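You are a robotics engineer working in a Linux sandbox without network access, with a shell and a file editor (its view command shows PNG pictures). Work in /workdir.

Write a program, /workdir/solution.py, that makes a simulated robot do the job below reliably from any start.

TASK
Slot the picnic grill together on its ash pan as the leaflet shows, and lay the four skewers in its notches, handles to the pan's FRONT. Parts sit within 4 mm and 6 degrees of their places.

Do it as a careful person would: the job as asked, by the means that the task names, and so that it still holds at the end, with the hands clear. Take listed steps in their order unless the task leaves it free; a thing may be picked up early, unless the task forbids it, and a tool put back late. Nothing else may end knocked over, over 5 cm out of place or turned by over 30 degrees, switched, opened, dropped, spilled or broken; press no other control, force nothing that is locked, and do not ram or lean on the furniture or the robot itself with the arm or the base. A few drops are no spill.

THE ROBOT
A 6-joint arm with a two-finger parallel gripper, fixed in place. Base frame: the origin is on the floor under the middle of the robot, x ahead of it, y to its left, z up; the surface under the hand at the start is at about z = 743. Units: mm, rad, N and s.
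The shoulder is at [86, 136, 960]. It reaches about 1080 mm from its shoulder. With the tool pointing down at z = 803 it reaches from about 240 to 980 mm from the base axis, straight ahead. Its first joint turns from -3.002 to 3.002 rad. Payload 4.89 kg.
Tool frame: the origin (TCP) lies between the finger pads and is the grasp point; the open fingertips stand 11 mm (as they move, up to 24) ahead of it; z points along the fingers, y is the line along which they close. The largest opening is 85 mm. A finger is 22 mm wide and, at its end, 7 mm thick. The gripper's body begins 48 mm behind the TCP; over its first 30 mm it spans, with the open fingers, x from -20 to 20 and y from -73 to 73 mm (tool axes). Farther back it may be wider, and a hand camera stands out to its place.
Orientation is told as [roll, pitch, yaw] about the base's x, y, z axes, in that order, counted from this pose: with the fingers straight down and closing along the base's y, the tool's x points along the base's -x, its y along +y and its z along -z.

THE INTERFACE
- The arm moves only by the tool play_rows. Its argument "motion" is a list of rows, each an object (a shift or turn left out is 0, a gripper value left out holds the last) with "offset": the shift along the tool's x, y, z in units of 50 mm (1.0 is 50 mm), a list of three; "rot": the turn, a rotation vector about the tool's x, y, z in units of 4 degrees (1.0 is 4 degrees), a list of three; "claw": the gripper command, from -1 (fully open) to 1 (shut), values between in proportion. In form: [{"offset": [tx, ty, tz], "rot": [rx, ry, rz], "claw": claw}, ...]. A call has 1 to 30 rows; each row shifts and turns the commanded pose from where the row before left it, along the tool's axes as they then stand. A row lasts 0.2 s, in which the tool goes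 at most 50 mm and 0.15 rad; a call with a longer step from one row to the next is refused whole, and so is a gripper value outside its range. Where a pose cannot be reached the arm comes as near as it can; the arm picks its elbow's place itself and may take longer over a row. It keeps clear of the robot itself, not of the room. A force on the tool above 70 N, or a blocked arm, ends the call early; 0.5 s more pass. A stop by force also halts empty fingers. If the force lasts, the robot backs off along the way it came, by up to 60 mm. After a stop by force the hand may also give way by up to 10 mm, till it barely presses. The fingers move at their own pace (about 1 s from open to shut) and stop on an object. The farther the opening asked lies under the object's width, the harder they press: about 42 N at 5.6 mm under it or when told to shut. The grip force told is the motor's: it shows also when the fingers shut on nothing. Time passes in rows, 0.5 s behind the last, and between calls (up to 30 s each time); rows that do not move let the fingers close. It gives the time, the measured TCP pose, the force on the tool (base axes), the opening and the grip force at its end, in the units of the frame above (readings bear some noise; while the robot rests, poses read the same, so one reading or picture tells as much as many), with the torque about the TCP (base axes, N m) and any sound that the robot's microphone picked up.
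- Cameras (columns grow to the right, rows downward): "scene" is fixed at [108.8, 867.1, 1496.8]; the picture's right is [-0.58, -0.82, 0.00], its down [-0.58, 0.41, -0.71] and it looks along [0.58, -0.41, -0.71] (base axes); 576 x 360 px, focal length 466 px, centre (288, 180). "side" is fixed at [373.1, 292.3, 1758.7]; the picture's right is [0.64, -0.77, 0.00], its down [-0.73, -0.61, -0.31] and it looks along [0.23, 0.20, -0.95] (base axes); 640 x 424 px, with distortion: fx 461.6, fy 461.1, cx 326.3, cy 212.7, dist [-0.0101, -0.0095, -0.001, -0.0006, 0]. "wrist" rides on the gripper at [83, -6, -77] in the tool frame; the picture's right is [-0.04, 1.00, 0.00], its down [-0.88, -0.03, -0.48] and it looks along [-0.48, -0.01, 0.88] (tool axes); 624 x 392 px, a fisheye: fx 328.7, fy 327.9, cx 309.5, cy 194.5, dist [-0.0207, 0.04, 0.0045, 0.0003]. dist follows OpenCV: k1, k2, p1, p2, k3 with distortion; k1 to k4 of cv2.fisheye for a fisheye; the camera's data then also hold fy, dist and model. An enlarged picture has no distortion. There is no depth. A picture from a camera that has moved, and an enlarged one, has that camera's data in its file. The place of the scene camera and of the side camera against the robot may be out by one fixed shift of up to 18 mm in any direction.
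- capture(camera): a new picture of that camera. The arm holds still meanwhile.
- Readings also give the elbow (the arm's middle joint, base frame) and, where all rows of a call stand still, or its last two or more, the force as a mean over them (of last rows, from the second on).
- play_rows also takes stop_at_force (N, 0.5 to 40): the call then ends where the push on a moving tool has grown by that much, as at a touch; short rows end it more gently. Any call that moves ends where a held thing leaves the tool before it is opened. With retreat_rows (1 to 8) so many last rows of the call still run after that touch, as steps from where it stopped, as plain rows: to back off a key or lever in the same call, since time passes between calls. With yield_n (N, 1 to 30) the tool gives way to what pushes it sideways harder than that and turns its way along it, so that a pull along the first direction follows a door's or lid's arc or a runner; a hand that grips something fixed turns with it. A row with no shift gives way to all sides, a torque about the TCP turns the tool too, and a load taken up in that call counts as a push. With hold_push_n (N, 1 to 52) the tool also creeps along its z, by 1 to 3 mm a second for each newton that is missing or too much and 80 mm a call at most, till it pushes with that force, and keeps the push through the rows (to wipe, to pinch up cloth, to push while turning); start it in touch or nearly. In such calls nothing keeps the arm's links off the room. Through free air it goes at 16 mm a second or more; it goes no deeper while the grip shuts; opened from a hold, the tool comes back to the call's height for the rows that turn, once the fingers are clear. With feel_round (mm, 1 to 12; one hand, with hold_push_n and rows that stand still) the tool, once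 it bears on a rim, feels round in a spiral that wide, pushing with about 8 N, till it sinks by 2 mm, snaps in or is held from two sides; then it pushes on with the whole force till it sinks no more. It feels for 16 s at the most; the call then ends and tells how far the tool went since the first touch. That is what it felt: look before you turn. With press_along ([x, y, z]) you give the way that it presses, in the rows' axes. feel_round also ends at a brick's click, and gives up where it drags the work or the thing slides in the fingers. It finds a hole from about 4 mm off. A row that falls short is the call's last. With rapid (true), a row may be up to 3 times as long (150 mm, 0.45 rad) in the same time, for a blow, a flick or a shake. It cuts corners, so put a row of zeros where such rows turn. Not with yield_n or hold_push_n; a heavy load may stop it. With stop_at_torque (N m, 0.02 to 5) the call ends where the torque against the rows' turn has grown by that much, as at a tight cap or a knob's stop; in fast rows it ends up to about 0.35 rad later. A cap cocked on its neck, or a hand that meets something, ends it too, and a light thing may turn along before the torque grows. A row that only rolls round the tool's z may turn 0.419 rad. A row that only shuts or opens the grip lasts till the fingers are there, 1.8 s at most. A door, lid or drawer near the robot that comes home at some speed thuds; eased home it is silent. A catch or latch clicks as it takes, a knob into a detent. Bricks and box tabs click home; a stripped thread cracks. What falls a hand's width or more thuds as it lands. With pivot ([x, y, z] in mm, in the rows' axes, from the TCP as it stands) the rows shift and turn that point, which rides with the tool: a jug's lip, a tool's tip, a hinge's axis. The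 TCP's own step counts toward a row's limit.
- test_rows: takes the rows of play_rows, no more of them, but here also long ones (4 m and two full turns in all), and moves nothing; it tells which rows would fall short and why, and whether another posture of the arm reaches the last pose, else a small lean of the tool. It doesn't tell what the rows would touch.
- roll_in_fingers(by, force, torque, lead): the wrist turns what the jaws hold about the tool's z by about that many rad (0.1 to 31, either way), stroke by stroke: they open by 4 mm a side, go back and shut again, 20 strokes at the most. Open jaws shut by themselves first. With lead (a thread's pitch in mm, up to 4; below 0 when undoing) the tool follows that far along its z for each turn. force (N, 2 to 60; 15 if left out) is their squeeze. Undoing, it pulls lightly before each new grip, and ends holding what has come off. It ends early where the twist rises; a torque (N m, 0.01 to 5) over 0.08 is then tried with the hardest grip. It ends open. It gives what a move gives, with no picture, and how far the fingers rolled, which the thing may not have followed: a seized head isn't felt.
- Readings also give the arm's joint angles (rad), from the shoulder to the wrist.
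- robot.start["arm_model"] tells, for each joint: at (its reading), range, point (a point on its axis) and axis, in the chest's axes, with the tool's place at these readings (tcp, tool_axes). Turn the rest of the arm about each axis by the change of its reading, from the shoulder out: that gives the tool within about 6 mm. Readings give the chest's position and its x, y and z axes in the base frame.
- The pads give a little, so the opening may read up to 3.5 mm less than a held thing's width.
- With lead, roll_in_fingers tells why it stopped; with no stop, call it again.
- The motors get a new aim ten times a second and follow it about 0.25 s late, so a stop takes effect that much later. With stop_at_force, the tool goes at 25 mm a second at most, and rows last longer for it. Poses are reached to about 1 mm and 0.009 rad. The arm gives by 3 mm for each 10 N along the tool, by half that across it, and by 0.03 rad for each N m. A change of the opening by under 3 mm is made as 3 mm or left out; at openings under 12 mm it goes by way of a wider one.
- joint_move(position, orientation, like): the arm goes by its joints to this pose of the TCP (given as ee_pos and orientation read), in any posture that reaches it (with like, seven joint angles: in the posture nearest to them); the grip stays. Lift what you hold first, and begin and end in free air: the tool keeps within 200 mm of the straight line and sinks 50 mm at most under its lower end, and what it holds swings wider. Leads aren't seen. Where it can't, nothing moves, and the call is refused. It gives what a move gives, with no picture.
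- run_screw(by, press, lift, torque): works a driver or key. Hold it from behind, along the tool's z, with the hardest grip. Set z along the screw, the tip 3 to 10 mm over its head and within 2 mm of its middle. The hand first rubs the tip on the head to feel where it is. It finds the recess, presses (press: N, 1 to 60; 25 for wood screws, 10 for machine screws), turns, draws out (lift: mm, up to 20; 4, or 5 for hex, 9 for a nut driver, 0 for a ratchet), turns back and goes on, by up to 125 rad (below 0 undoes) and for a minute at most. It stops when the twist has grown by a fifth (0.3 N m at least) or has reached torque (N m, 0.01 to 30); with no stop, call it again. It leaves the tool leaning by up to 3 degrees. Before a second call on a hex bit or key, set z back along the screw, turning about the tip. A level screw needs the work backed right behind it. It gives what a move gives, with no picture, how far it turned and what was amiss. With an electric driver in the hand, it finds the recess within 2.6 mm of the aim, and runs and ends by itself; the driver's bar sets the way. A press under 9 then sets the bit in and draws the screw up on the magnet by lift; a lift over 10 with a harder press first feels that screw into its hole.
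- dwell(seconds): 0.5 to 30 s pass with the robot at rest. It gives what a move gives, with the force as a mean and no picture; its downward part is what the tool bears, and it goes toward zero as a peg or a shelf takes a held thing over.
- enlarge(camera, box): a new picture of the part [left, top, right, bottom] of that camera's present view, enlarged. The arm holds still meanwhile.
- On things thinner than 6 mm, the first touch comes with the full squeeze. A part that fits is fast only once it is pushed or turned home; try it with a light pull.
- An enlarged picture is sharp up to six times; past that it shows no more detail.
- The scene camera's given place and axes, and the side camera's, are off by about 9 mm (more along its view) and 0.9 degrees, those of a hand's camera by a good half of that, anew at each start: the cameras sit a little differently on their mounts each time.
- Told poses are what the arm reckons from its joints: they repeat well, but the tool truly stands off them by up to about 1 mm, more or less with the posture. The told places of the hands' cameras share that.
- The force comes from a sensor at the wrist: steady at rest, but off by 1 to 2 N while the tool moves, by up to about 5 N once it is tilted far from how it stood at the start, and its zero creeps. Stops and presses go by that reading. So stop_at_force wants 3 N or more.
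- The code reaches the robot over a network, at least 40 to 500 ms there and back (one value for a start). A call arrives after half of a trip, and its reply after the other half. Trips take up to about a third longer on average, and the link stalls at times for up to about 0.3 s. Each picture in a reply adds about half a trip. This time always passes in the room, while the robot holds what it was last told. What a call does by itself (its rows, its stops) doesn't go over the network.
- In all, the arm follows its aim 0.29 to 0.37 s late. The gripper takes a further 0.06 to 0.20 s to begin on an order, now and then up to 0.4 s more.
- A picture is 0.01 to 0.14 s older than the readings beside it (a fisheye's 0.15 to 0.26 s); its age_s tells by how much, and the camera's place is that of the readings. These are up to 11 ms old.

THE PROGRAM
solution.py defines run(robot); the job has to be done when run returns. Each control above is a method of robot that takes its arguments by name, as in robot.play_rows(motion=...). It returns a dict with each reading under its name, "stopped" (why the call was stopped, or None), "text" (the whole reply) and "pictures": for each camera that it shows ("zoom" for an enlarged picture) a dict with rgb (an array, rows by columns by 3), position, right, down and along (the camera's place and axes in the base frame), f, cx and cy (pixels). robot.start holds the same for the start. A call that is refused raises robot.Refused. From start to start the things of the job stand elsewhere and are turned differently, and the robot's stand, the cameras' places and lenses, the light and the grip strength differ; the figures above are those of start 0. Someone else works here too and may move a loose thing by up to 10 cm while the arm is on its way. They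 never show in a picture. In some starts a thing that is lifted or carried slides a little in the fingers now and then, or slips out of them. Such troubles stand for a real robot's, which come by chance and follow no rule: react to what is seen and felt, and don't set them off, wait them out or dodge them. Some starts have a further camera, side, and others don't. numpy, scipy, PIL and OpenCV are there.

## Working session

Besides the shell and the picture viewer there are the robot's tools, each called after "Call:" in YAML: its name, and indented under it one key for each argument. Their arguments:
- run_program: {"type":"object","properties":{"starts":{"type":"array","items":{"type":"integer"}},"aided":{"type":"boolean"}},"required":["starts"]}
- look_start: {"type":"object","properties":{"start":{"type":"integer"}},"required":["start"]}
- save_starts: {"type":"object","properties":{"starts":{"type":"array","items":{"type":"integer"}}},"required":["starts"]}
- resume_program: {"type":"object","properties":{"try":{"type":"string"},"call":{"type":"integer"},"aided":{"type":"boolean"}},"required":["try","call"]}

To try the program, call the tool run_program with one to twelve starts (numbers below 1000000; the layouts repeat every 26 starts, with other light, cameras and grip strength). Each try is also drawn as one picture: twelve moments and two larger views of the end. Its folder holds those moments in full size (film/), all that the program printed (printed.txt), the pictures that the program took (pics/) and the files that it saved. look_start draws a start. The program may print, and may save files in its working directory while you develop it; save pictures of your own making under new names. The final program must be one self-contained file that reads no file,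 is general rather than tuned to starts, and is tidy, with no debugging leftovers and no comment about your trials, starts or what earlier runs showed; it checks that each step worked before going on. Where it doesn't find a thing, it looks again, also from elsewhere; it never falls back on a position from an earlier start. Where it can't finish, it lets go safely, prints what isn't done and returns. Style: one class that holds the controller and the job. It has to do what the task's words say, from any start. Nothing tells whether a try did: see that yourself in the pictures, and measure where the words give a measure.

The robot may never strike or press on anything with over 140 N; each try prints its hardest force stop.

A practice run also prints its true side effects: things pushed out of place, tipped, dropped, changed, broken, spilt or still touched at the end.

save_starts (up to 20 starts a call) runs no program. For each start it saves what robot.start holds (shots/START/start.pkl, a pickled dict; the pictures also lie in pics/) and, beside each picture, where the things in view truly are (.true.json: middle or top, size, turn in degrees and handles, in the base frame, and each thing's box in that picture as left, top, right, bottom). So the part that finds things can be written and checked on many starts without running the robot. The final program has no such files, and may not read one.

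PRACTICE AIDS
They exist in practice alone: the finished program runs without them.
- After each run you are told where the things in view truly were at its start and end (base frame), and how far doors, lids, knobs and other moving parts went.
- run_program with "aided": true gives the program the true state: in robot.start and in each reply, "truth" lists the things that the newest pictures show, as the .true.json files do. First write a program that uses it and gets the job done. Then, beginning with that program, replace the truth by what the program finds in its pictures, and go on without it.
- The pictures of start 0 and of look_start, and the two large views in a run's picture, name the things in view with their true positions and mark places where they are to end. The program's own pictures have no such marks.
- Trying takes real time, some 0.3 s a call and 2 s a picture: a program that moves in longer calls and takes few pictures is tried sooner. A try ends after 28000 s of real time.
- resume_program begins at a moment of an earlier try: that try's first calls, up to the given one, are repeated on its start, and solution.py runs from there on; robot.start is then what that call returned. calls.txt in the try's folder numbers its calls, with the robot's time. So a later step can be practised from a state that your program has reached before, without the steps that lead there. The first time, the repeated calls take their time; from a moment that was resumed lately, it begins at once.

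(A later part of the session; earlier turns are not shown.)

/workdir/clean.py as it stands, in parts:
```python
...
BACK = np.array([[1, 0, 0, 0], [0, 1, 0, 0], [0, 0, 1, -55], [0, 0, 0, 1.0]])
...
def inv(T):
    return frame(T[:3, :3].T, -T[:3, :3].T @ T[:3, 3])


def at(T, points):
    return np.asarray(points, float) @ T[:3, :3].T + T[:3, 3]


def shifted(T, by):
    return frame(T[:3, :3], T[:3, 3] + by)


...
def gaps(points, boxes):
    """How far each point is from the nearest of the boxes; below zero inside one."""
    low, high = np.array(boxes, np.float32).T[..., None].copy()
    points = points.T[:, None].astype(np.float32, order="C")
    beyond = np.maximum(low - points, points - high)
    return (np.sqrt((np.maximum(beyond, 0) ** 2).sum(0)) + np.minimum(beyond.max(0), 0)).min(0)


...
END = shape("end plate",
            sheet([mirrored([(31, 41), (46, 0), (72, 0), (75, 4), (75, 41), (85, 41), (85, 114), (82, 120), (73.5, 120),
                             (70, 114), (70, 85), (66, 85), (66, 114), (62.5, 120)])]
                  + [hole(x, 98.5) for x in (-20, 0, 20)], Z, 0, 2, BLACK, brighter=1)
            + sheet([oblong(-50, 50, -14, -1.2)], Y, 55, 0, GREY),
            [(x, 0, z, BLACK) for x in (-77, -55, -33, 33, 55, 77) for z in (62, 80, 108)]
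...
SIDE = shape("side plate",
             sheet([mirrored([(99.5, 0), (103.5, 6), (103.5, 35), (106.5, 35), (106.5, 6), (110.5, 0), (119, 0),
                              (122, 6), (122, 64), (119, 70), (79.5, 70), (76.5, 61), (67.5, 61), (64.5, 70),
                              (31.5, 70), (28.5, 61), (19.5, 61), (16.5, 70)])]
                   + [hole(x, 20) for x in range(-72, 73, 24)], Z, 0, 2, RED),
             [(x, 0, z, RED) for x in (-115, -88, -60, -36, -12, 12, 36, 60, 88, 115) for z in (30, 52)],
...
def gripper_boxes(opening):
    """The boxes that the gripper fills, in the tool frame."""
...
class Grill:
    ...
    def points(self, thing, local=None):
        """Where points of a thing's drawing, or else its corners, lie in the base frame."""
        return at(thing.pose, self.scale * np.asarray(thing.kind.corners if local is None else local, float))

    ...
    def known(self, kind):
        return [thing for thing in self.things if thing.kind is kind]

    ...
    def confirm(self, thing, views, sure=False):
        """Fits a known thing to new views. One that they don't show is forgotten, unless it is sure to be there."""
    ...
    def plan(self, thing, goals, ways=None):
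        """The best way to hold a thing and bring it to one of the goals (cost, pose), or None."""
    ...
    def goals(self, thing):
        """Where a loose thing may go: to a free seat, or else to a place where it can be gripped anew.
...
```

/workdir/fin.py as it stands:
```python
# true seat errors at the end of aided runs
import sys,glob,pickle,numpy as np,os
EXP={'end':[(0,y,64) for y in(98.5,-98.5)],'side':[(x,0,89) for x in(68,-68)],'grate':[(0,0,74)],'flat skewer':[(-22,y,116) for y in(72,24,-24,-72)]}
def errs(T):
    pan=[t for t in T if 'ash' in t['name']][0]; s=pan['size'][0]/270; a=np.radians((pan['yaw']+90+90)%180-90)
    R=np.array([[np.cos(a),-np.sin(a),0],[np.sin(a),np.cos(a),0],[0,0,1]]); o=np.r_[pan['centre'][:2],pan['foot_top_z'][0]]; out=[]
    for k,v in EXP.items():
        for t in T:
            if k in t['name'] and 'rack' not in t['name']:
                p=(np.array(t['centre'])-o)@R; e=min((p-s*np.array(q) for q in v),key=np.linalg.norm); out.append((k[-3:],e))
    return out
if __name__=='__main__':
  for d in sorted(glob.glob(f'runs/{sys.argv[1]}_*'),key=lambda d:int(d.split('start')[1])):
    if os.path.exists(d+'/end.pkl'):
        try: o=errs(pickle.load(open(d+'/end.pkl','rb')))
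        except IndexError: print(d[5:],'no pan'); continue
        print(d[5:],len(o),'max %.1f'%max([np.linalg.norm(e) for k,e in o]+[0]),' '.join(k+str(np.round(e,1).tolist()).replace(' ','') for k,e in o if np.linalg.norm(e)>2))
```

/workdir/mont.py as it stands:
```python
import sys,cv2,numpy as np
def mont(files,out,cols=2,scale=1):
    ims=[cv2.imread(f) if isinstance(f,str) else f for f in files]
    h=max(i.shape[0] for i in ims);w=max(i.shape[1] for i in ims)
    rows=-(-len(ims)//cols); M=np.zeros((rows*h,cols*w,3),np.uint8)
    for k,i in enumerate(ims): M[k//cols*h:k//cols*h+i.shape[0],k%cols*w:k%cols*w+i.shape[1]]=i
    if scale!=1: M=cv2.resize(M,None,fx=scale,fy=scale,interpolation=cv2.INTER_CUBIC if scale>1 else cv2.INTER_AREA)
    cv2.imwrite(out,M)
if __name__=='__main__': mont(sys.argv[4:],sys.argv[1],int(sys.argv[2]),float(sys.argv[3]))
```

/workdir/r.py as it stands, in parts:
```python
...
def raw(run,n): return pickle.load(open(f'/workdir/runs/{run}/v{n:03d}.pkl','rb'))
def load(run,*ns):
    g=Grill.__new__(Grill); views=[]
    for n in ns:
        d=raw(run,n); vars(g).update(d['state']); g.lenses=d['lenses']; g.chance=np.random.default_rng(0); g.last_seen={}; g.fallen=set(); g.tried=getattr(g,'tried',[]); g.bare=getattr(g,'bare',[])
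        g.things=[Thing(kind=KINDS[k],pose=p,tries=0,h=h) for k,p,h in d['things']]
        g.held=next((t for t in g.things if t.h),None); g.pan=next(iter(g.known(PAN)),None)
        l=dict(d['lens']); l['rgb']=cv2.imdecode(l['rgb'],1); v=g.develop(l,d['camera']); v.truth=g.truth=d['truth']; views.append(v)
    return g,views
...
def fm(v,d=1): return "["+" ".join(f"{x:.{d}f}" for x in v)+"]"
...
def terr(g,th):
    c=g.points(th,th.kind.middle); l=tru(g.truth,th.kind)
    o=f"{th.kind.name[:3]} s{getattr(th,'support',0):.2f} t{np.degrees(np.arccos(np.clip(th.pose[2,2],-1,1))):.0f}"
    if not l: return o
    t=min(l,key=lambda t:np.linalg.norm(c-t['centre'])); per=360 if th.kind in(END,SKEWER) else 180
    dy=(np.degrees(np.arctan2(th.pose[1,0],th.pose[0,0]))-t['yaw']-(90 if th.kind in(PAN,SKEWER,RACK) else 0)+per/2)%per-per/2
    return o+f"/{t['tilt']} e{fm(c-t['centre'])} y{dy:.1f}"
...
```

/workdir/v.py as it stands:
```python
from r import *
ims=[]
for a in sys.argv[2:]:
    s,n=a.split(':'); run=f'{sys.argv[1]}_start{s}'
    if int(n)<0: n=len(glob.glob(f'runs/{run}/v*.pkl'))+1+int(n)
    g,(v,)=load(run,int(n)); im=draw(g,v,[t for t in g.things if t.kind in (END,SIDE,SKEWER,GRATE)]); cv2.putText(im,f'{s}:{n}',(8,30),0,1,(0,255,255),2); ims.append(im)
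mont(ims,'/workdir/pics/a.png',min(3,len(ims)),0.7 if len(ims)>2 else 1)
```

Call:
run_program:
  starts: [312,313,314,315,316,317,334,337]
  aided: true

```text
start 312: the program ran to its end; ended at 819 s after 285 calls; force stops 0; side effects: none; picture: runs/048_start312/film.png
truly, at the start (base frame, mm): steel ash pan middle [692.0, 452.0, 762.0], turned -81.0 degrees; black end plate middle [623.0, 859.0, 814.0], turned -173.0 degrees; red side plate middle [612.0, 725.0, 789.0], turned 162.0 degrees; black end plate middle [632.0, 791.0, 814.0], turned -173.0 degrees; red side plate middle [650.0, 654.0, 789.0], turned -173.0 degrees; fire grate middle [700.0, 70.0, 767.0], turned 5.0 degrees; flat skewer middle [637.0, 273.0, 748.0], turned -85.0 degrees; flat skewer middle [687.0, 212.0, 765.0], turned -85.0 degrees; flat skewer middle [690.0, 181.0, 765.0], turned -85.0 degrees; flat skewer middle [693.0, 149.0, 765.0], turned -85.0 degrees; skewer board middle [694.0, 134.0, 754.0], turned -85.0 degrees
truly, at the end (base frame, mm): steel ash pan middle [692.0, 452.0, 762.0], turned -81.0 degrees; black end plate middle [708.0, 351.0, 810.0], turned -171.0 degrees; red side plate middle [619.0, 745.0, 780.0], turned 161.0 degrees; black end plate middle [635.0, 799.0, 786.0], turned -175.0 degrees; red side plate middle [650.0, 654.0, 789.0], turned -173.0 degrees; fire grate middle [700.0, 70.0, 767.0], turned 5.0 degrees; flat skewer middle [637.0, 273.0, 748.0], turned -85.0 degrees; flat skewer middle [687.0, 212.0, 765.0], turned -85.0 degrees; flat skewer middle [690.0, 181.0, 765.0], turned -85.0 degrees; flat skewer middle [693.0, 149.0, 765.0], turned -85.0 degrees; picnic grill leaflet middle [986.0, 498.0, 875.0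], turned -86.0 degrees; plate rack middle [636.0, 758.0, 760.0], turned -83.0 degrees
Not done: end plate, side plate, grate, skewer; 1 end plate(s) couldn't be seated.

start 313: the program ran to its end; ended at 1228 s after 443 calls; force stops 0; side effects: none; picture: runs/048_start313/film.png
truly, at the start (base frame, mm): steel ash pan middle [639.0, 414.0, 755.0], turned -84.0 degrees; black end plate middle [584.0, 855.0, 805.0], turned -1.0 degrees; red side plate middle [587.0, 736.0, 780.0], turned 19.0 degrees; black end plate middle [583.0, 791.0, 805.0], turned -1.0 degrees; red side plate middle [581.0, 666.0, 780.0], turned 179.0 degrees; fire grate middle [641.0, 50.0, 761.0], turned -178.0 degrees; flat skewer middle [635.0, 230.0, 762.0], turned -88.0 degrees; flat skewer middle [645.0, 199.0, 762.0], turned -89.0 degrees; flat skewer middle [637.0, 165.0, 762.0], turned -88.0 degrees; flat skewer middle [649.0, 138.0, 762.0], turned -89.0 degrees; skewer board middle [639.0, 117.0, 749.0], turned -88.0 degrees
truly, at the end (base frame, mm): steel ash pan middle [640.0, 415.0, 755.0], turned -85.0 degrees; black end plate middle [632.0, 511.0, 800.0], turned 5.0 degrees; red side plate middle [574.0, 408.0, 825.0], turned -84.0 degrees; black end plate middle [650.0, 318.0, 800.0], turned -175.0 degrees; red side plate middle [707.0, 421.0, 825.0], turned 96.0 degrees; fire grate middle [640.0, 416.0, 810.0], turned -85.0 degrees; flat skewer middle [617.0, 437.0, 851.0], turned -85.0 degrees; flat skewer middle [613.0, 484.0, 851.0], turned -84.0 degrees; flat skewer middle [627.0, 343.0, 851.0], turned -85.0 degrees; flat skewer middle [621.0, 390.0, 851.0], turned -84.0 degrees; picnic grill leaflet middle [976.0, 488.0, 870.0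], turned -96.0 degrees; plate rack middle [582.0, 753.0, 753.0], turned -91.0 degrees; skewer board middle [639.0, 117.0, 749.0], turned -88.0 degrees
The grill is built and the four skewers lie in its notches.

start 314: the program ran to its end; ended at 984 s after 384 calls; force stops 0; side effects: none; picture: runs/048_start314/film.png
truly, at the start (base frame, mm): steel ash pan middle [553.0, 340.0, 761.0], turned -84.0 degrees; black end plate middle [514.0, 738.0, 813.0], turned 4.0 degrees; red side plate middle [523.0, 609.0, 788.0], turned -176.0 degrees; black end plate middle [519.0, 673.0, 813.0], turned 4.0 degrees; red side plate middle [528.0, 544.0, 788.0], turned -176.0 degrees; fire grate middle [537.0, -42.0, 767.0], turned 174.0 degrees; flat skewer middle [557.0, 141.0, 767.0], turned -96.0 degrees; flat skewer middle [553.0, 108.0, 767.0], turned -96.0 degrees; flat skewer middle [550.0, 75.0, 767.0], turned -96.0 degrees; flat skewer middle [546.0, 42.0, 767.0], turned -96.0 degrees; skewer board middle [544.0, 26.0, 755.0], turned -96.0 degrees
truly, at the end (base frame, mm): steel ash pan middle [553.0, 340.0, 761.0], turned -83.0 degrees; black end plate middle [542.0, 439.0, 808.0], turned 7.0 degrees; red side plate middle [485.0, 332.0, 834.0], turned -84.0 degrees; black end plate middle [565.0, 240.0, 808.0], turned -174.0 degrees; red side plate middle [623.0, 348.0, 834.0], turned 96.0 degrees; fire grate middle [554.0, 339.0, 818.0], turned -84.0 degrees; flat skewer middle [522.0, 410.0, 861.0], turned -84.0 degrees; flat skewer middle [530.0, 361.0, 861.0], turned -84.0 degrees; flat skewer middle [533.0, 313.0, 861.0], turned -84.0 degrees; flat skewer middle [541.0, 265.0, 861.0], turned -84.0 degrees; plate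 rack middle [521.0, 645.0, 760.0], turned -86.0 degrees; picnic grill leaflet middle [889.0, 321.0, 876.0], turned -78.0 degrees
The grill is built and the four skewers lie in its notches.

start 315: the program ran to its end; ended at 947 s after 371 calls; force stops 0; side effects: none; picture: runs/048_start315/film.png
truly, at the start (base frame, mm): steel ash pan middle [673.0, 334.0, 755.0], turned -87.0 degrees; black end plate middle [651.0, 707.0, 803.0], turned -1.0 degrees; red side plate middle [650.0, 587.0, 779.0], turned -1.0 degrees; black end plate middle [651.0, 646.0, 803.0], turned -1.0 degrees; red side plate middle [650.0, 506.0, 779.0], turned 5.0 degrees; fire grate middle [685.0, -64.0, 761.0], turned -177.0 degrees; flat skewer middle [651.0, 173.0, 742.0], turned 91.0 degrees; flat skewer middle [670.0, 93.0, 762.0], turned -90.0 degrees; flat skewer middle [695.0, 62.0, 762.0], turned -85.0 degrees; flat skewer middle [693.0, 25.0, 762.0], turned -87.0 degrees; skewer board middle [693.0, 9.0, 749.0], turned -87.0 degrees
truly, at the end (base frame, mm): steel ash pan middle [672.0, 334.0, 755.0], turned -87.0 degrees; black end plate middle [667.0, 427.0, 798.0], turned 3.0 degrees; red side plate middle [736.0, 337.0, 822.0], turned 93.0 degrees; black end plate middle [676.0, 241.0, 798.0], turned -177.0 degrees; red side plate middle [608.0, 331.0, 822.0], turned -87.0 degrees; fire grate middle [671.0, 334.0, 808.0], turned -87.0 degrees; flat skewer middle [655.0, 264.0, 848.0], turned -87.0 degrees; flat skewer middle [648.0, 402.0, 848.0], turned -87.0 degrees; flat skewer middle [649.0, 356.0, 848.0], turned -87.0 degrees; flat skewer middle [652.0, 311.0, 848.0], turned -87.0 degrees; plate rack middle [651.0, 620.0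, 753.0], turned -90.0 degrees; picnic grill leaflet middle [1005.0, 364.0, 870.0], turned -99.0 degrees
The grill is built and the four skewers lie in its notches.

start 316: the program ran to its end; ended at 2364 s after 717 calls; force stops 0; side effects: none; picture: runs/048_start316/film.png
truly, at the start (base frame, mm): steel ash pan middle [659.0, 313.0, 751.0], turned -101.0 degrees; black end plate middle [705.0, 727.0, 805.0], turned -5.0 degrees; red side plate middle [692.0, 593.0, 778.0], turned 175.0 degrees; black end plate middle [698.0, 659.0, 805.0], turned -5.0 degrees; red side plate middle [685.0, 524.0, 778.0], turned 175.0 degrees; fire grate middle [648.0, -62.0, 757.0], turned -4.0 degrees; flat skewer middle [662.0, 117.0, 755.0], turned -94.0 degrees; flat skewer middle [660.0, 85.0, 755.0], turned -94.0 degrees; flat skewer middle [682.0, 65.0, 755.0], turned 86.0 degrees; flat skewer middle [655.0, 19.0, 755.0], turned -94.0 degrees; skewer board middle [654.0, 4.0, 743.0], turned -94.0 degrees
truly, at the end (base frame, mm): steel ash pan middle [658.0, 315.0, 751.0], turned -102.0 degrees; black end plate middle [678.0, 417.0, 800.0], turned -12.0 degrees; red side plate middle [586.0, 329.0, 826.0], turned -102.0 degrees; black end plate middle [636.0, 212.0, 800.0], turned 168.0 degrees; red side plate middle [728.0, 300.0, 826.0], turned 78.0 degrees; fire grate middle [657.0, 316.0, 810.0], turned -102.0 degrees; flat skewer middle [640.0, 345.0, 855.0], turned -102.0 degrees; flat skewer middle [630.0, 295.0, 855.0], turned -102.0 degrees; flat skewer middle [617.0, 245.0, 855.0], turned -102.0 degrees; flat skewer middle [650.0, 395.0, 855.0], turned -102.0 degrees; plate rack middle [695.0, 630.0, 749.0], turned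 -95.0 degrees; picnic grill leaflet middle [1014.0, 263.0, 864.0], turned -91.0 degrees
The grill is built and the four skewers lie in its notches.

start 317: the program ran to its end; ended at 867 s after 353 calls; force stops 0; side effects: none; picture: runs/048_start317/film.png
truly, at the start (base frame, mm): steel ash pan middle [647.0, 274.0, 749.0], turned -82.0 degrees; black end plate middle [717.0, 685.0, 801.0], turned -15.0 degrees; red side plate middle [684.0, 560.0, 776.0], turned 165.0 degrees; black end plate middle [701.0, 622.0, 801.0], turned -15.0 degrees; red side plate middle [668.0, 497.0, 776.0], turned 165.0 degrees; fire grate middle [690.0, -115.0, 755.0], turned -157.0 degrees; flat skewer middle [645.0, 82.0, 755.0], turned -81.0 degrees; flat skewer middle [631.0, 42.0, 755.0], turned -76.0 degrees; flat skewer middle [662.0, 12.0, 755.0], turned -76.0 degrees; flat skewer middle [669.0, -19.0, 755.0], turned -76.0 degrees
truly, at the end (base frame, mm): steel ash pan middle [647.0, 274.0, 749.0], turned -82.0 degrees; black end plate middle [633.0, 373.0, 796.0], turned 8.0 degrees; red side plate middle [579.0, 265.0, 821.0], turned -82.0 degrees; black end plate middle [661.0, 176.0, 796.0], turned -172.0 degrees; red side plate middle [716.0, 285.0, 821.0], turned 98.0 degrees; fire grate middle [647.0, 274.0, 806.0], turned 98.0 degrees; flat skewer middle [614.0, 344.0, 849.0], turned -82.0 degrees; flat skewer middle [621.0, 295.0, 849.0], turned -82.0 degrees; flat skewer middle [628.0, 248.0, 849.0], turned -82.0 degrees; flat skewer middle [635.0, 199.0, 849.0], turned -82.0 degrees; picnic grill leaflet middle [999.0, 267.0, 864.0], turned -85.0 degrees; plate rack middle [693.0, 595.0, 748.0], turned -105.0 degrees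; skewer board middle [672.0, -32.0, 743.0], turned -77.0 degrees
The grill is built and the four skewers lie in its notches.

start 334: the program ran to its end; ended at 1384 s after 444 calls; force stops 0; side effects: none; picture: runs/048_start334/film.png
truly, at the start (base frame, mm): steel ash pan middle [591.0, 312.0, 764.0], turned -91.0 degrees; black end plate middle [637.0, 709.0, 817.0], turned -6.0 degrees; red side plate middle [624.0, 579.0, 791.0], turned -6.0 degrees; black end plate middle [630.0, 643.0, 817.0], turned -6.0 degrees; red side plate middle [617.0, 513.0, 791.0], turned 174.0 degrees; fire grate middle [563.0, -46.0, 771.0], turned -4.0 degrees; flat skewer middle [576.0, 129.0, 770.0], turned -94.0 degrees; flat skewer middle [574.0, 97.0, 770.0], turned -94.0 degrees; flat skewer middle [571.0, 65.0, 770.0], turned -94.0 degrees; flat skewer middle [569.0, 34.0, 770.0], turned -94.0 degrees; skewer board middle [568.0, 19.0, 758.0], turned -94.0 degrees
truly, at the end (base frame, mm): steel ash pan middle [591.0, 312.0, 764.0], turned -91.0 degrees; black end plate middle [593.0, 413.0, 812.0], turned -1.0 degrees; red side plate middle [521.0, 313.0, 837.0], turned 89.0 degrees; black end plate middle [589.0, 210.0, 812.0], turned 179.0 degrees; red side plate middle [661.0, 311.0, 837.0], turned 89.0 degrees; fire grate middle [591.0, 313.0, 822.0], turned 89.0 degrees; flat skewer middle [571.0, 385.0, 865.0], turned -91.0 degrees; flat skewer middle [568.0, 238.0, 865.0], turned -91.0 degrees; flat skewer middle [569.0, 288.0, 865.0], turned -91.0 degrees; flat skewer middle [569.0, 336.0, 865.0], turned -91.0 degrees; plate rack middle [627.0, 615.0, 763.0], turned -96.0 degrees; picnic grill leaflet middle [923.0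, 276.0, 878.0], turned -91.0 degrees
The grill is built and the four skewers lie in its notches.

start 337: the program ran to its end; ended at 1603 s after 519 calls; force stops 1, the hardest at 71 N; side effects: none; picture: runs/048_start337/film.png
truly, at the start (base frame, mm): steel ash pan middle [542.0, 329.0, 751.0], turned -88.0 degrees; black end plate middle [537.0, 745.0, 804.0], turned 5.0 degrees; red side plate middle [549.0, 614.0, 778.0], turned -175.0 degrees; black end plate middle [543.0, 678.0, 804.0], turned 5.0 degrees; red side plate middle [555.0, 547.0, 778.0], turned -175.0 degrees; fire grate middle [557.0, -45.0, 758.0], turned 1.0 degrees; flat skewer middle [554.0, 132.0, 756.0], turned -89.0 degrees; flat skewer middle [554.0, 100.0, 756.0], turned -89.0 degrees; flat skewer middle [555.0, 68.0, 756.0], turned -89.0 degrees; flat skewer middle [555.0, 36.0, 756.0], turned -89.0 degrees; skewer board middle [555.0, 20.0, 744.0], turned -89.0 degrees
truly, at the end (base frame, mm): steel ash pan middle [541.0, 329.0, 751.0], turned -88.0 degrees; black end plate middle [537.0, 432.0, 799.0], turned 2.0 degrees; red side plate middle [470.0, 327.0, 825.0], turned 92.0 degrees; black end plate middle [545.0, 227.0, 799.0], turned -178.0 degrees; red side plate middle [612.0, 333.0, 825.0], turned 92.0 degrees; fire grate middle [541.0, 329.0, 809.0], turned 92.0 degrees; flat skewer middle [521.0, 254.0, 853.0], turned -87.0 degrees; flat skewer middle [518.0, 303.0, 853.0], turned -88.0 degrees; flat skewer middle [515.0, 403.0, 853.0], turned -87.0 degrees; flat skewer middle [517.0, 353.0, 853.0], turned -88.0 degrees; plate rack middle [546.0, 649.0, 749.0], turned -85.0 degrees; picnic grill leaflet middle [893.0, 356.0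, 865.0], turned -108.0 degrees
The grill is built and the four skewers lie in its notches.
```

```bash
cd /workdir; python3 fin.py 048; cut -c1-220 runs/048_start312/log.txt | sed -n 12,75p; grep -c ease_out runs/048_start3*/log.txt
```

```text
048_start312 9 max 385.8 end[-2.0,248.4,-24.1] ide[45.0,300.8,-56.3] ide[61.4,206.1,-47.3] ate[-51.9,-378.5,-53.6] wer[-59.3,-92.7,-116.6] wer[-19.4,-160.8,-99.6] wer[-21.3,-191.9,-99.6] wer[-23.4,-224.0,-99.6]
048_start313 9 max 2.4 wer[2.4,0.1,0.1]
048_start314 9 max 2.2 wer[2.1,-0.7,0.3]
048_start315 9 max 1.5 
048_start316 9 max 2.3 end[-1.6,-0.8,1.0] wer[-2.2,-0.5,0.7]
048_start317 9 max 1.6 
048_start334 9 max 1.8 
048_start337 9 max 1.8 
97#38 find v16 skewer ske s0.85 t0/0 e[0.5 0.1 0.3] y0.2; ske s0.85 t0/0 e[0.6 0.6 0.2] y0.2; ske s0.79 t0/0 e[0.3 0.5 0.4] y0.3; ske s0.75 t1/2 e[1.3 -0.4 -0.2] y-0.3 cpu13
114#40 find_bare 2 
120#43 find_front v18 [0.99 0.15 0.00] [693.0 452.8 742.7] 
125#48 enlist v21 scene True [4.3 6.0 2.4] [0.2 0.3 -0.7] 
125#51 enlist v24 side True [-4.1 5.2 3.1] [-0.4 0.3 0.1] 
125#51 effort 1.3 
125#51 effort 1.3 
125#51 effort 1.5 
125#51 effort 1.5 
136#55 confirm v26 True end s0.83 t5/5 e[0.5 0.7 0.9] y0.4  
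156#63 take end plate True cost 4.9 G[20 0 112] z[-0.66 0.00 -0.75] lean 0.08 to -0.09 goal -0.00 open 22 spare 21 off[-1.0 0.1 0.0] w2.1 g17.6 F[1.4 1.2 1.6] 
157#64 strain [0.6 -0.2 0.6][-0.08 0.11 0.03][607.0 835.5 865.4] 
158#65 strain [0.5 0.1 0.4][-0.07 0.12 0.09][607.0 835.4 865.4] 
166#67 strain [-0.4 1.0 -3.6][0.32 0.03 -0.02][608.5 833.3 900.2] 
199#75 check_grip v28 end s0.82 t0/0 e[0.6 0.4 -1.7] y0.2 G[19.1 0.0 114.8] z[-0.65 0.00 -0.76] 
207#78 put True left[0.8 -0.8 -1.2] F[0.9 1.5 -1.6] held True 
221#86 confirm v30 True ash s0.66 t0/0 e[0.8 0.3 -0.4] y-0.5  
221#86 confirm v30 True end s0.67 t1/1 e[-0.0 0.5 -1.2] y-0.5 seat[-0.3 0.0 -0.8] a0.8 
234#91 confirm v32 False end s0.05 t5/54 e[-2.7 -7.2 27.2] y2.3  
252#98 find v35 end plate  cpu13
274#102 confirm v37 True ash s0.66 t0/0 e[1.0 0.3 -0.3] y-0.5  
274#102 confirm v37 True end s0.67 t1/1 e[0.2 0.5 -0.9] y-0.5 seat[-0.3 -0.1 -0.5] a0.7 
287#108 find v40 end plate  cpu10
320#116 find v43 end plate end s0.58 t54/54 e[0.4 0.8 -0.0] y-0.6 
342#123 confirm v46 True sid s0.72 t0/0 e[0.2 1.1 -1.6] y0.4  
342#123 confirm v46 False sid s0.12 t0/46 e[-6.4 -19.3 8.8] y0.7  
342#123 find v46 side plate sid s0.85 t46/46 e[0.5 0.6 -0.0] y-0.2 
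342#123 confirm v46 True end s0.71 t54/54 e[0.5 0.2 0.3] y-0.7  
342#123 find v46 end plate  
342#123 confirm v46 True pla s0.69 t0/0 e[1.0 0.7 1.7] y0.4  
354#127 confirm v48 True end s0.80 t54/54 e[0.4 0.3 1.0] y-0.6  
354#127 plan NONE 1 end s0.80 t54/54 e[0.4 0.3 1.0] y-0.6 
354#127 plan NONE 2 end s0.80 t54/54 e[0.4 0.3 1.0] y-0.6 
373#131 confirm v50 True ash s0.67 t0/0 e[1.0 0.4 -0.2] y-0.5  
373#131 confirm v50 True end s0.67 t1/1 e[0.2 0.7 -0.8] y-0.5 seat[-0.2 -0.2 -0.5] a0.7 
386#137 confirm v53 True sid s0.72 t0/0 e[0.2 1.1 -1.1] y0.4  
386#137 confirm v53 True sid s0.86 t46/46 e[0.5 0.6 0.1] y-0.2  
386#137 find v53 side plate  
386#137 confirm v53 True end s0.73 t54/54 e[0.6 0.3 0.3] y-0.7  
386#137 find v53 end plate  
386#137 confirm v53 True pla s0.72 t0/0 e[1.1 0.6 1.5] y0.4  
394#141 confirm v55 True end s0.82 t54/54 e[0.6 0.2 1.0] y-0.5  
394#141 plan NONE 1 end s0.82 t54/54 e[0.6 0.2 1.0] y-0.5 
394#141 plan NONE 2 end s0.82 t54/54 e[0.6 0.2 1.0] y-0.5 
414#145 confirm v57 True ash s0.67 t0/0 e[0.8 0.4 -0.2] y-0.5  
414#145 confirm v57 True end s0.67 t1/1 e[0.1 0.6 -0.8] y-0.5 seat[-0.3 -0.1 -0.5] a0.8 
427#151 confirm v60 True sid s0.71 t0/0 e[0.1 0.9 -1.5] y0.4  
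427#151 confirm v60 True sid s0.86 t46/46 e[0.5 0.5 -0.1] y-0.2  
427#151 find v60 side plate  
427#151 confirm v60 True end s0.73 t54/54 e[0.6 0.1 0.0] y-0.6  
427#151 find v60 end plate  
427#151 confirm v60 True pla s0.72 t0/0 e[1.1 0.4 1.3] y0.4  
435#155 confirm v62 True end s0.82 t54/54 e[0.5 0.1 0.8] y-0.5  
435#155 plan NONE 1 end s0.82 t54/54 e[0.5 0.1 0.8] y-0.5 
435#155 plan NONE 2 end s0.82 t54/54 e[0.5 0.1 0.8] y-0.5 
454#159 confirm v64 True ash s0.68 t0/0 e[1.1 0.4 -0.2] y-0.5  
454#159 confirm v64 True end s0.68 t1/1 e[0.4 0.7 -0.3] y-0.6 seat[-0.2 -0.2 -0.1] a0.7 
467#165 confirm v67 True sid s0.71 t0/0 e[0.1 1.2 -1.2] y0.4  
467#165 confirm v67 True sid s0.86 t46/46 e[0.5 0.7 0.0] y-0.2  
467#165 find v67 side plate  
467#165 confirm v67 True end s0.72 t54/54 e[0.5 0.3 0.3] y-0.7  
467#165 find v67 end plate  
467#165 confirm v67 True pla s0.68 t0/0 e[1.0 0.7 1.3] y0.4  
475#169 confirm v69 True end s0.78 t54/54 e[0.3 -0.0 1.2] y-0.6  
runs/048_start312/log.txt:0
runs/048_start313/log.txt:0
runs/048_start314/log.txt:0
runs/048_start315/log.txt:0
runs/048_start316/log.txt:6
runs/048_start317/log.txt:0
runs/048_start334/log.txt:2
runs/048_start337/log.txt:3
```

```bash
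cd /workdir && python3 v.py 048 312:25 312:26 312:31 312:32 312:44 312:46; sed -n 54,72p runs/048_start312/calls.txt | cut -c1-150; ls runs/048_start312/film
```

```text
54 135.9 s play_rows
55 136.1 s enlarge
56 139.8 s play_rows
57 144.7 s play_rows
58 147.0 s play_rows
59 150.3 s play_rows
60 151.5 s play_rows
61 152.7 s dwell
62 154.6 s play_rows
63 156.0 s play_rows
64 157.2 s dwell
65 158.5 s dwell
66 164.3 s play_rows
67 165.5 s dwell
68 171.0 s play_rows
69 177.9 s play_rows
70 184.7 s play_rows
71 191.5 s play_rows
72 194.6 s play_rows
00_0s.png
01_25s.png
02_64s.png
03_114s.png
04_145s.png
05_192s.png
06_241s.png
07_331s.png
08_414s.png
09_532s.png
10_694s.png
11_819s.png
```

View /workdir/pics/a.png

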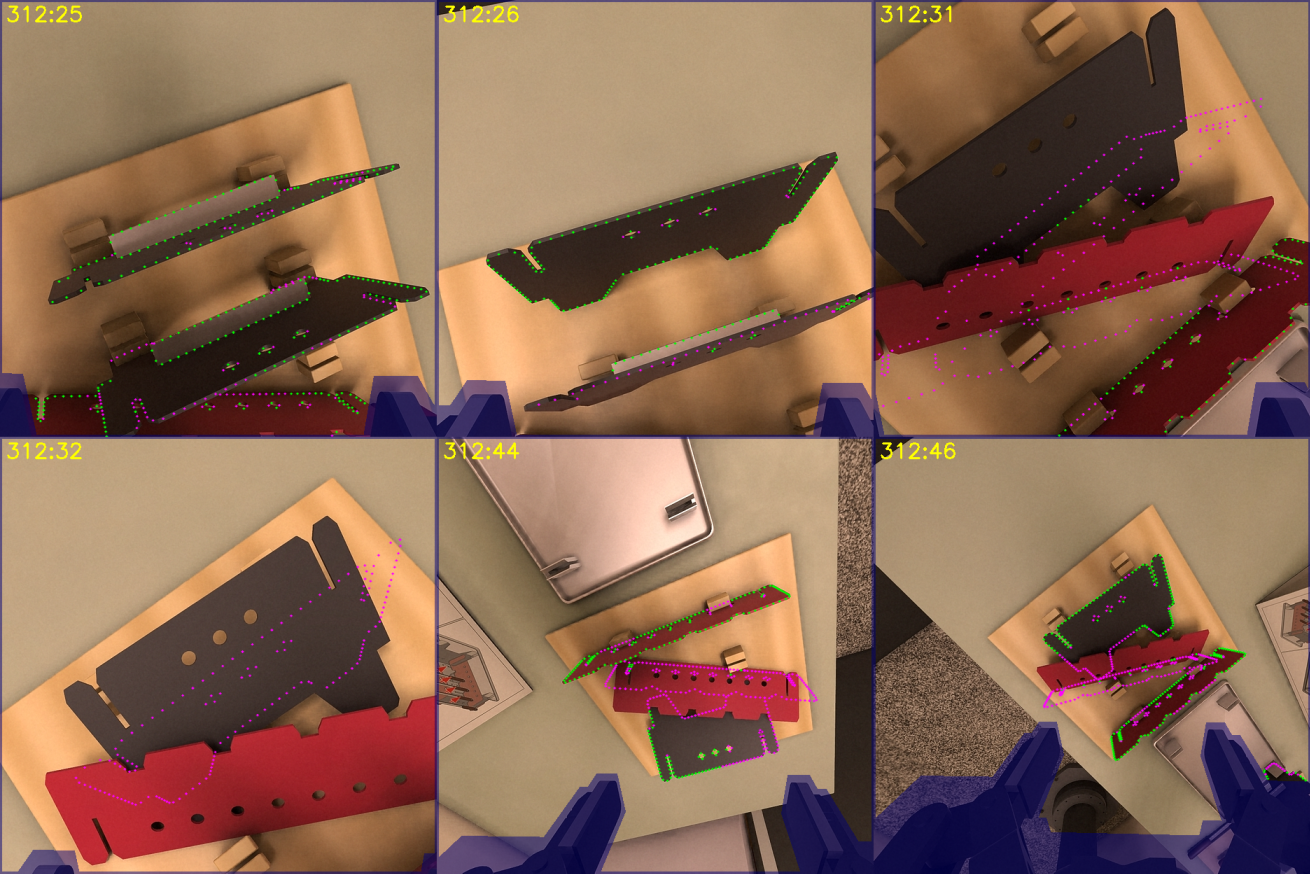

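```bash
cd /workdir && python3 - <<'E'
from r import *
mont([cv2.imread(f'runs/048_start312/film/{n}.png') for n in ('04_145s','05_192s')],'pics/a.png',2,1)
for n in (26,27,28,29,30,31):
    d=raw('048_start312',n); print(n,d['call'],d['camera'],[(t['name'][:5],t['centre'],t['tilt']) for t in d['truth'] if 'plate' in t['name']])
E
```

```text
26 55 wrist [('black', [623.0, 859.0, 814.0], 5), ('red s', [612.0, 725.0, 789.0], 0), ('black', [632.0, 791.0, 814.0], 5), ('red s', [650.0, 654.0, 789.0], 0), ('plate', [636.0, 758.0, 760.0], 0)]
27 74 wrist [('black', [711.0, 354.0, 881.0], 0), ('red s', [619.0, 745.0, 780.0], 46), ('black', [635.0, 799.0, 786.0], 54), ('red s', [650.0, 654.0, 789.0], 0)]
28 75 scene [('black', [711.0, 354.0, 881.0], 0), ('red s', [619.0, 745.0, 780.0], 46), ('black', [635.0, 799.0, 786.0], 54), ('red s', [650.0, 654.0, 789.0], 0)]
29 84 wrist [('black', [708.0, 351.0, 810.0], 1), ('red s', [619.0, 745.0, 780.0], 46), ('black', [635.0, 799.0, 786.0], 54), ('red s', [650.0, 654.0, 789.0], 0)]
30 86 wrist [('black', [708.0, 351.0, 810.0], 1), ('red s', [619.0, 745.0, 780.0], 46), ('black', [635.0, 799.0, 786.0], 54), ('red s', [650.0, 654.0, 789.0], 0), ('plate', [636.0, 758.0, 760.0], 0)]
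31 89 wrist [('black', [708.0, 351.0, 810.0], 1), ('red s', [619.0, 745.0, 780.0], 46), ('black', [635.0, 799.0, 786.0], 54), ('red s', [650.0, 654.0, 789.0], 0), ('plate', [636.0, 758.0, 760.0], 0)]
```

View /workdir/pics/a.png

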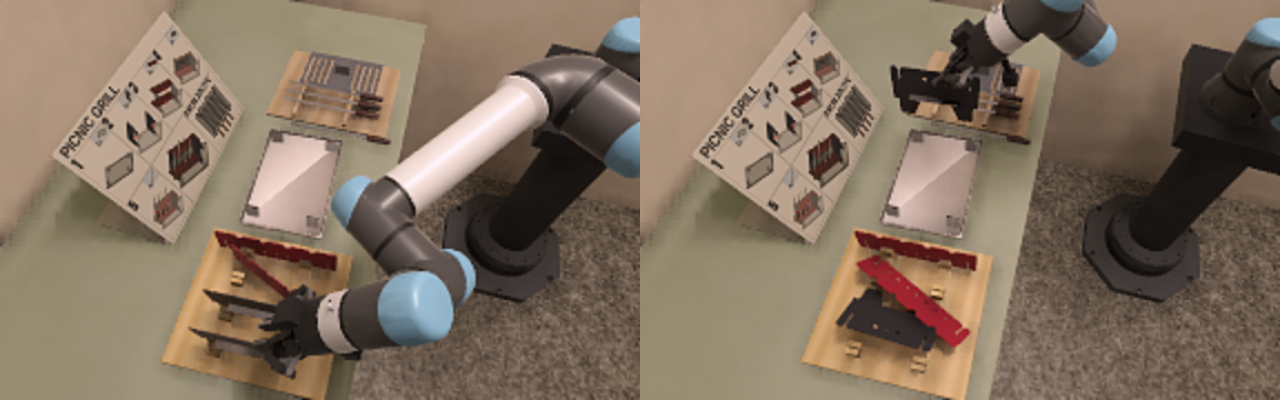

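```bash
cd /workdir && python3 - <<'E'
from r import *
g,vs=load('048_start312',25,26)
E=sorted(g.known(END),key=lambda t:-t.pose[1,3]); 
for e in E: g.confirm(e,vs); print(terr(g,e),fm(e.pose[:3,3]),fm(e.pose[:3,2],3),fm(e.pose[:3,1],2))
p=g.plan(E[0],g.goals(E[0])); print(p.cost,fm(p.grip[:3,3]),p.opening)
for nm,T,o in (('back',p.entry@p.grip@BACK,p.opening),('entry',p.entry@p.grip,p.opening),('pose',p.pose@p.grip,p.opening),('shut',p.pose@p.grip,2),('+20',shifted(p.pose@p.grip,20*p.pose[:3,2]),2),('+35',shifted(p.pose@p.grip,35*p.pose[:3,2]),2)):
    print(nm,fm(T[:3,3]),'x',fm(T[:3,0],2))
    for o2 in [E[1]]+g.known(SIDE):
        c=at(inv(T),g.points(o2,o2.kind.cloud)); d=gaps(c,gripper_boxes(o)); i=d.argmin(); print('   ',o2.kind.name,round(float(d[i]),1),fm(c[i],0),fm(o2.kind.cloud[i],0))
E
grep -h "take end plate" runs/0[2-4]*_start*/log.txt | awk '{print $7}' | sort -n | awk '{a[int($1)]++} END{for(k in a) print k,a[k]}' | sort -n | tr '\n' ';'
for r in runs/*; do s=${r##*start}; if [ $((s%26)) = 0 ] && [ -f $r/log.txt ]; then echo $r $(grep -m1 -A3 "take end plate" $r/log.txt | cut -d' ' -f2- | cut -c1-135 | sed -n '1p;$p' | tr '\n' ' '); fi; done | grep take | tail -8
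```

```text
end s0.83 t5/5 e[0.5 0.7 0.9] y0.4 [625.0 848.0 753.0] [-0.011 0.080 0.997] [0.13 -0.99 0.08]
end s0.55 t5/5 e[0.2 1.4 0.1] y0.3 [633.8 780.6 752.2] [-0.012 0.081 0.997] [0.13 -0.99 0.08]
5.2462674732357435 [20.0 0.0 118.2] 22.087263516420194
back [568.6 845.1 912.0] x [-0.75 -0.04 -0.66]
    end plate 34.9 [36 -64 7] [75 -1 120]
    side plate 165.0 [79 -205 22] [-97 1 70]
    side plate 76.5 [118 -75 4] [122 -1 70]
entry [604.1 853.4 870.8] x [-0.75 -0.04 -0.66]
    end plate 5.3 [17 -64 -31] [51 -1 120]
    side plate 146.1 [52 -205 -9] [-62 1 70]
    side plate 40.8 [118 -75 -51] [122 -1 70]
pose [606.5 834.8 870.8] x [-0.75 -0.04 -0.66]
    end plate -1.9 [11 -45 -23] [41 -1 120]
    side plate 129.4 [53 -186 -8] [-62 1 70]
    side plate 24.0 [119 -57 -50] [122 -1 70]
shut [606.5 834.8 870.8] x [-0.75 -0.04 -0.66]
    end plate 0.1 [18 -47 -30] [51 1 120]
    side plate 131.0 [53 -186 -8] [-62 1 70]
    side plate 24.0 [119 -57 -50] [122 -1 70]
+20 [606.8 833.1 890.7] x [-0.75 -0.04 -0.66]
    end plate 13.4 [20 -45 -5] [36 -1 120]
    side plate 140.1 [66 -186 7] [-62 1 70]
    side plate 37.8 [132 -57 -35] [122 -1 70]
+35 [607.0 831.7 905.6] x [-0.75 -0.04 -0.66]
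    end plate 26.8 [30 -45 7] [36 -1 120]
    side plate 148.4 [76 -186 19] [-62 1 70]
    side plate 50.9 [142 -57 -24] [122 -1 70]
0 145;1 28;2 12;3 11;4 20;5 8;6 5;7 1;8 1;9 5;10 10;11 2;12 5;13 3;14 3;15 1;19 1;20 1;21 2;22 1;25 1;runs/015_start26 take end plate True cost 6.5 G[30 0 119] z[-0.78 0.00 -0.62] open 32 spare 8 off[-0.3 -0.0 -0.1] w2.0 g16.9 F[1.3 -1.3 -0.4] confirm v28 True ash s0.57 t0/0 e[-0.3 0.2 -1.4] y-0.3
runs/018_start0 take end plate True cost 7.0 G[30 0 119] z[-0.78 0.00 -0.62] to 0.04 open 26 spare 8 off[-0.0 0.1 -0.7] w2.0 g36.2 F[2.9 0.5 2.8] strain [-1.0 -0.1 -0.5][-0.05 -0.18 -0.08][592.7 848.3 870.9]
runs/020_start0 take end plate True cost 4.6 G[20 0 118] z[-0.66 0.00 -0.75] lean 0.09 to -0.09 goal 0.00 open 22 spare 23 off[-1.3 0.2 1.0] w2.0 g35.9 strain [0.5 -0.2 -3.6][-0.03 0.11 -0.02][608.2 831.2 903.8]
runs/026_start234 take end plate True cost 4.5 G[20 0 118] z[-0.66 0.00 -0.75] lean 0.08 to -0.09 goal 0.00 open 22 spare 24 off[0.8 -0.1 -0.1] w2.0 g36. strain [0.5 0.2 0.2][-0.10 -0.06 -0.11][606.0 833.8 870.3]
runs/027_start234 take end plate True cost 4.5 G[20 0 118] z[-0.66 0.00 -0.75] lean 0.08 to -0.09 goal 0.00 open 22 spare 24 off[0.6 -0.5 0.1] w2.0 g36.3 strain [0.2 -0.3 -3.9][0.01 0.02 -0.02][606.6 829.4 905.6]
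runs/037_start260 take end plate True cost 4.9 G[20 0 119] z[-0.66 0.00 -0.75] lean 0.08 to -0.09 goal -0.00 open 22 spare 22 off[-0.8 0.2 0.7] w1.9 g18. strain [0.4 0.1 -3.4][0.03 0.11 0.04][608.3 831.6 906.0]
runs/041_start286 take end plate True cost 4.5 G[20 0 118] z[-0.66 0.00 -0.75] lean 0.09 to -0.09 goal 0.00 open 22 spare 23 off[-0.6 0.7 0.1] w1.9 g16.4 strain [-0.1 -0.0 -3.2][0.00 0.05 -0.02][606.5 831.0 906.4]
runs/048_start312 take end plate True cost 4.9 G[20 0 112] z[-0.66 0.00 -0.75] lean 0.08 to -0.09 goal -0.00 open 22 spare 21 off[-1.0 0.1 0.0] w2.1 g17. strain [-0.4 1.0 -3.6][0.32 0.03 -0.02][608.5 833.3 900.2]
```

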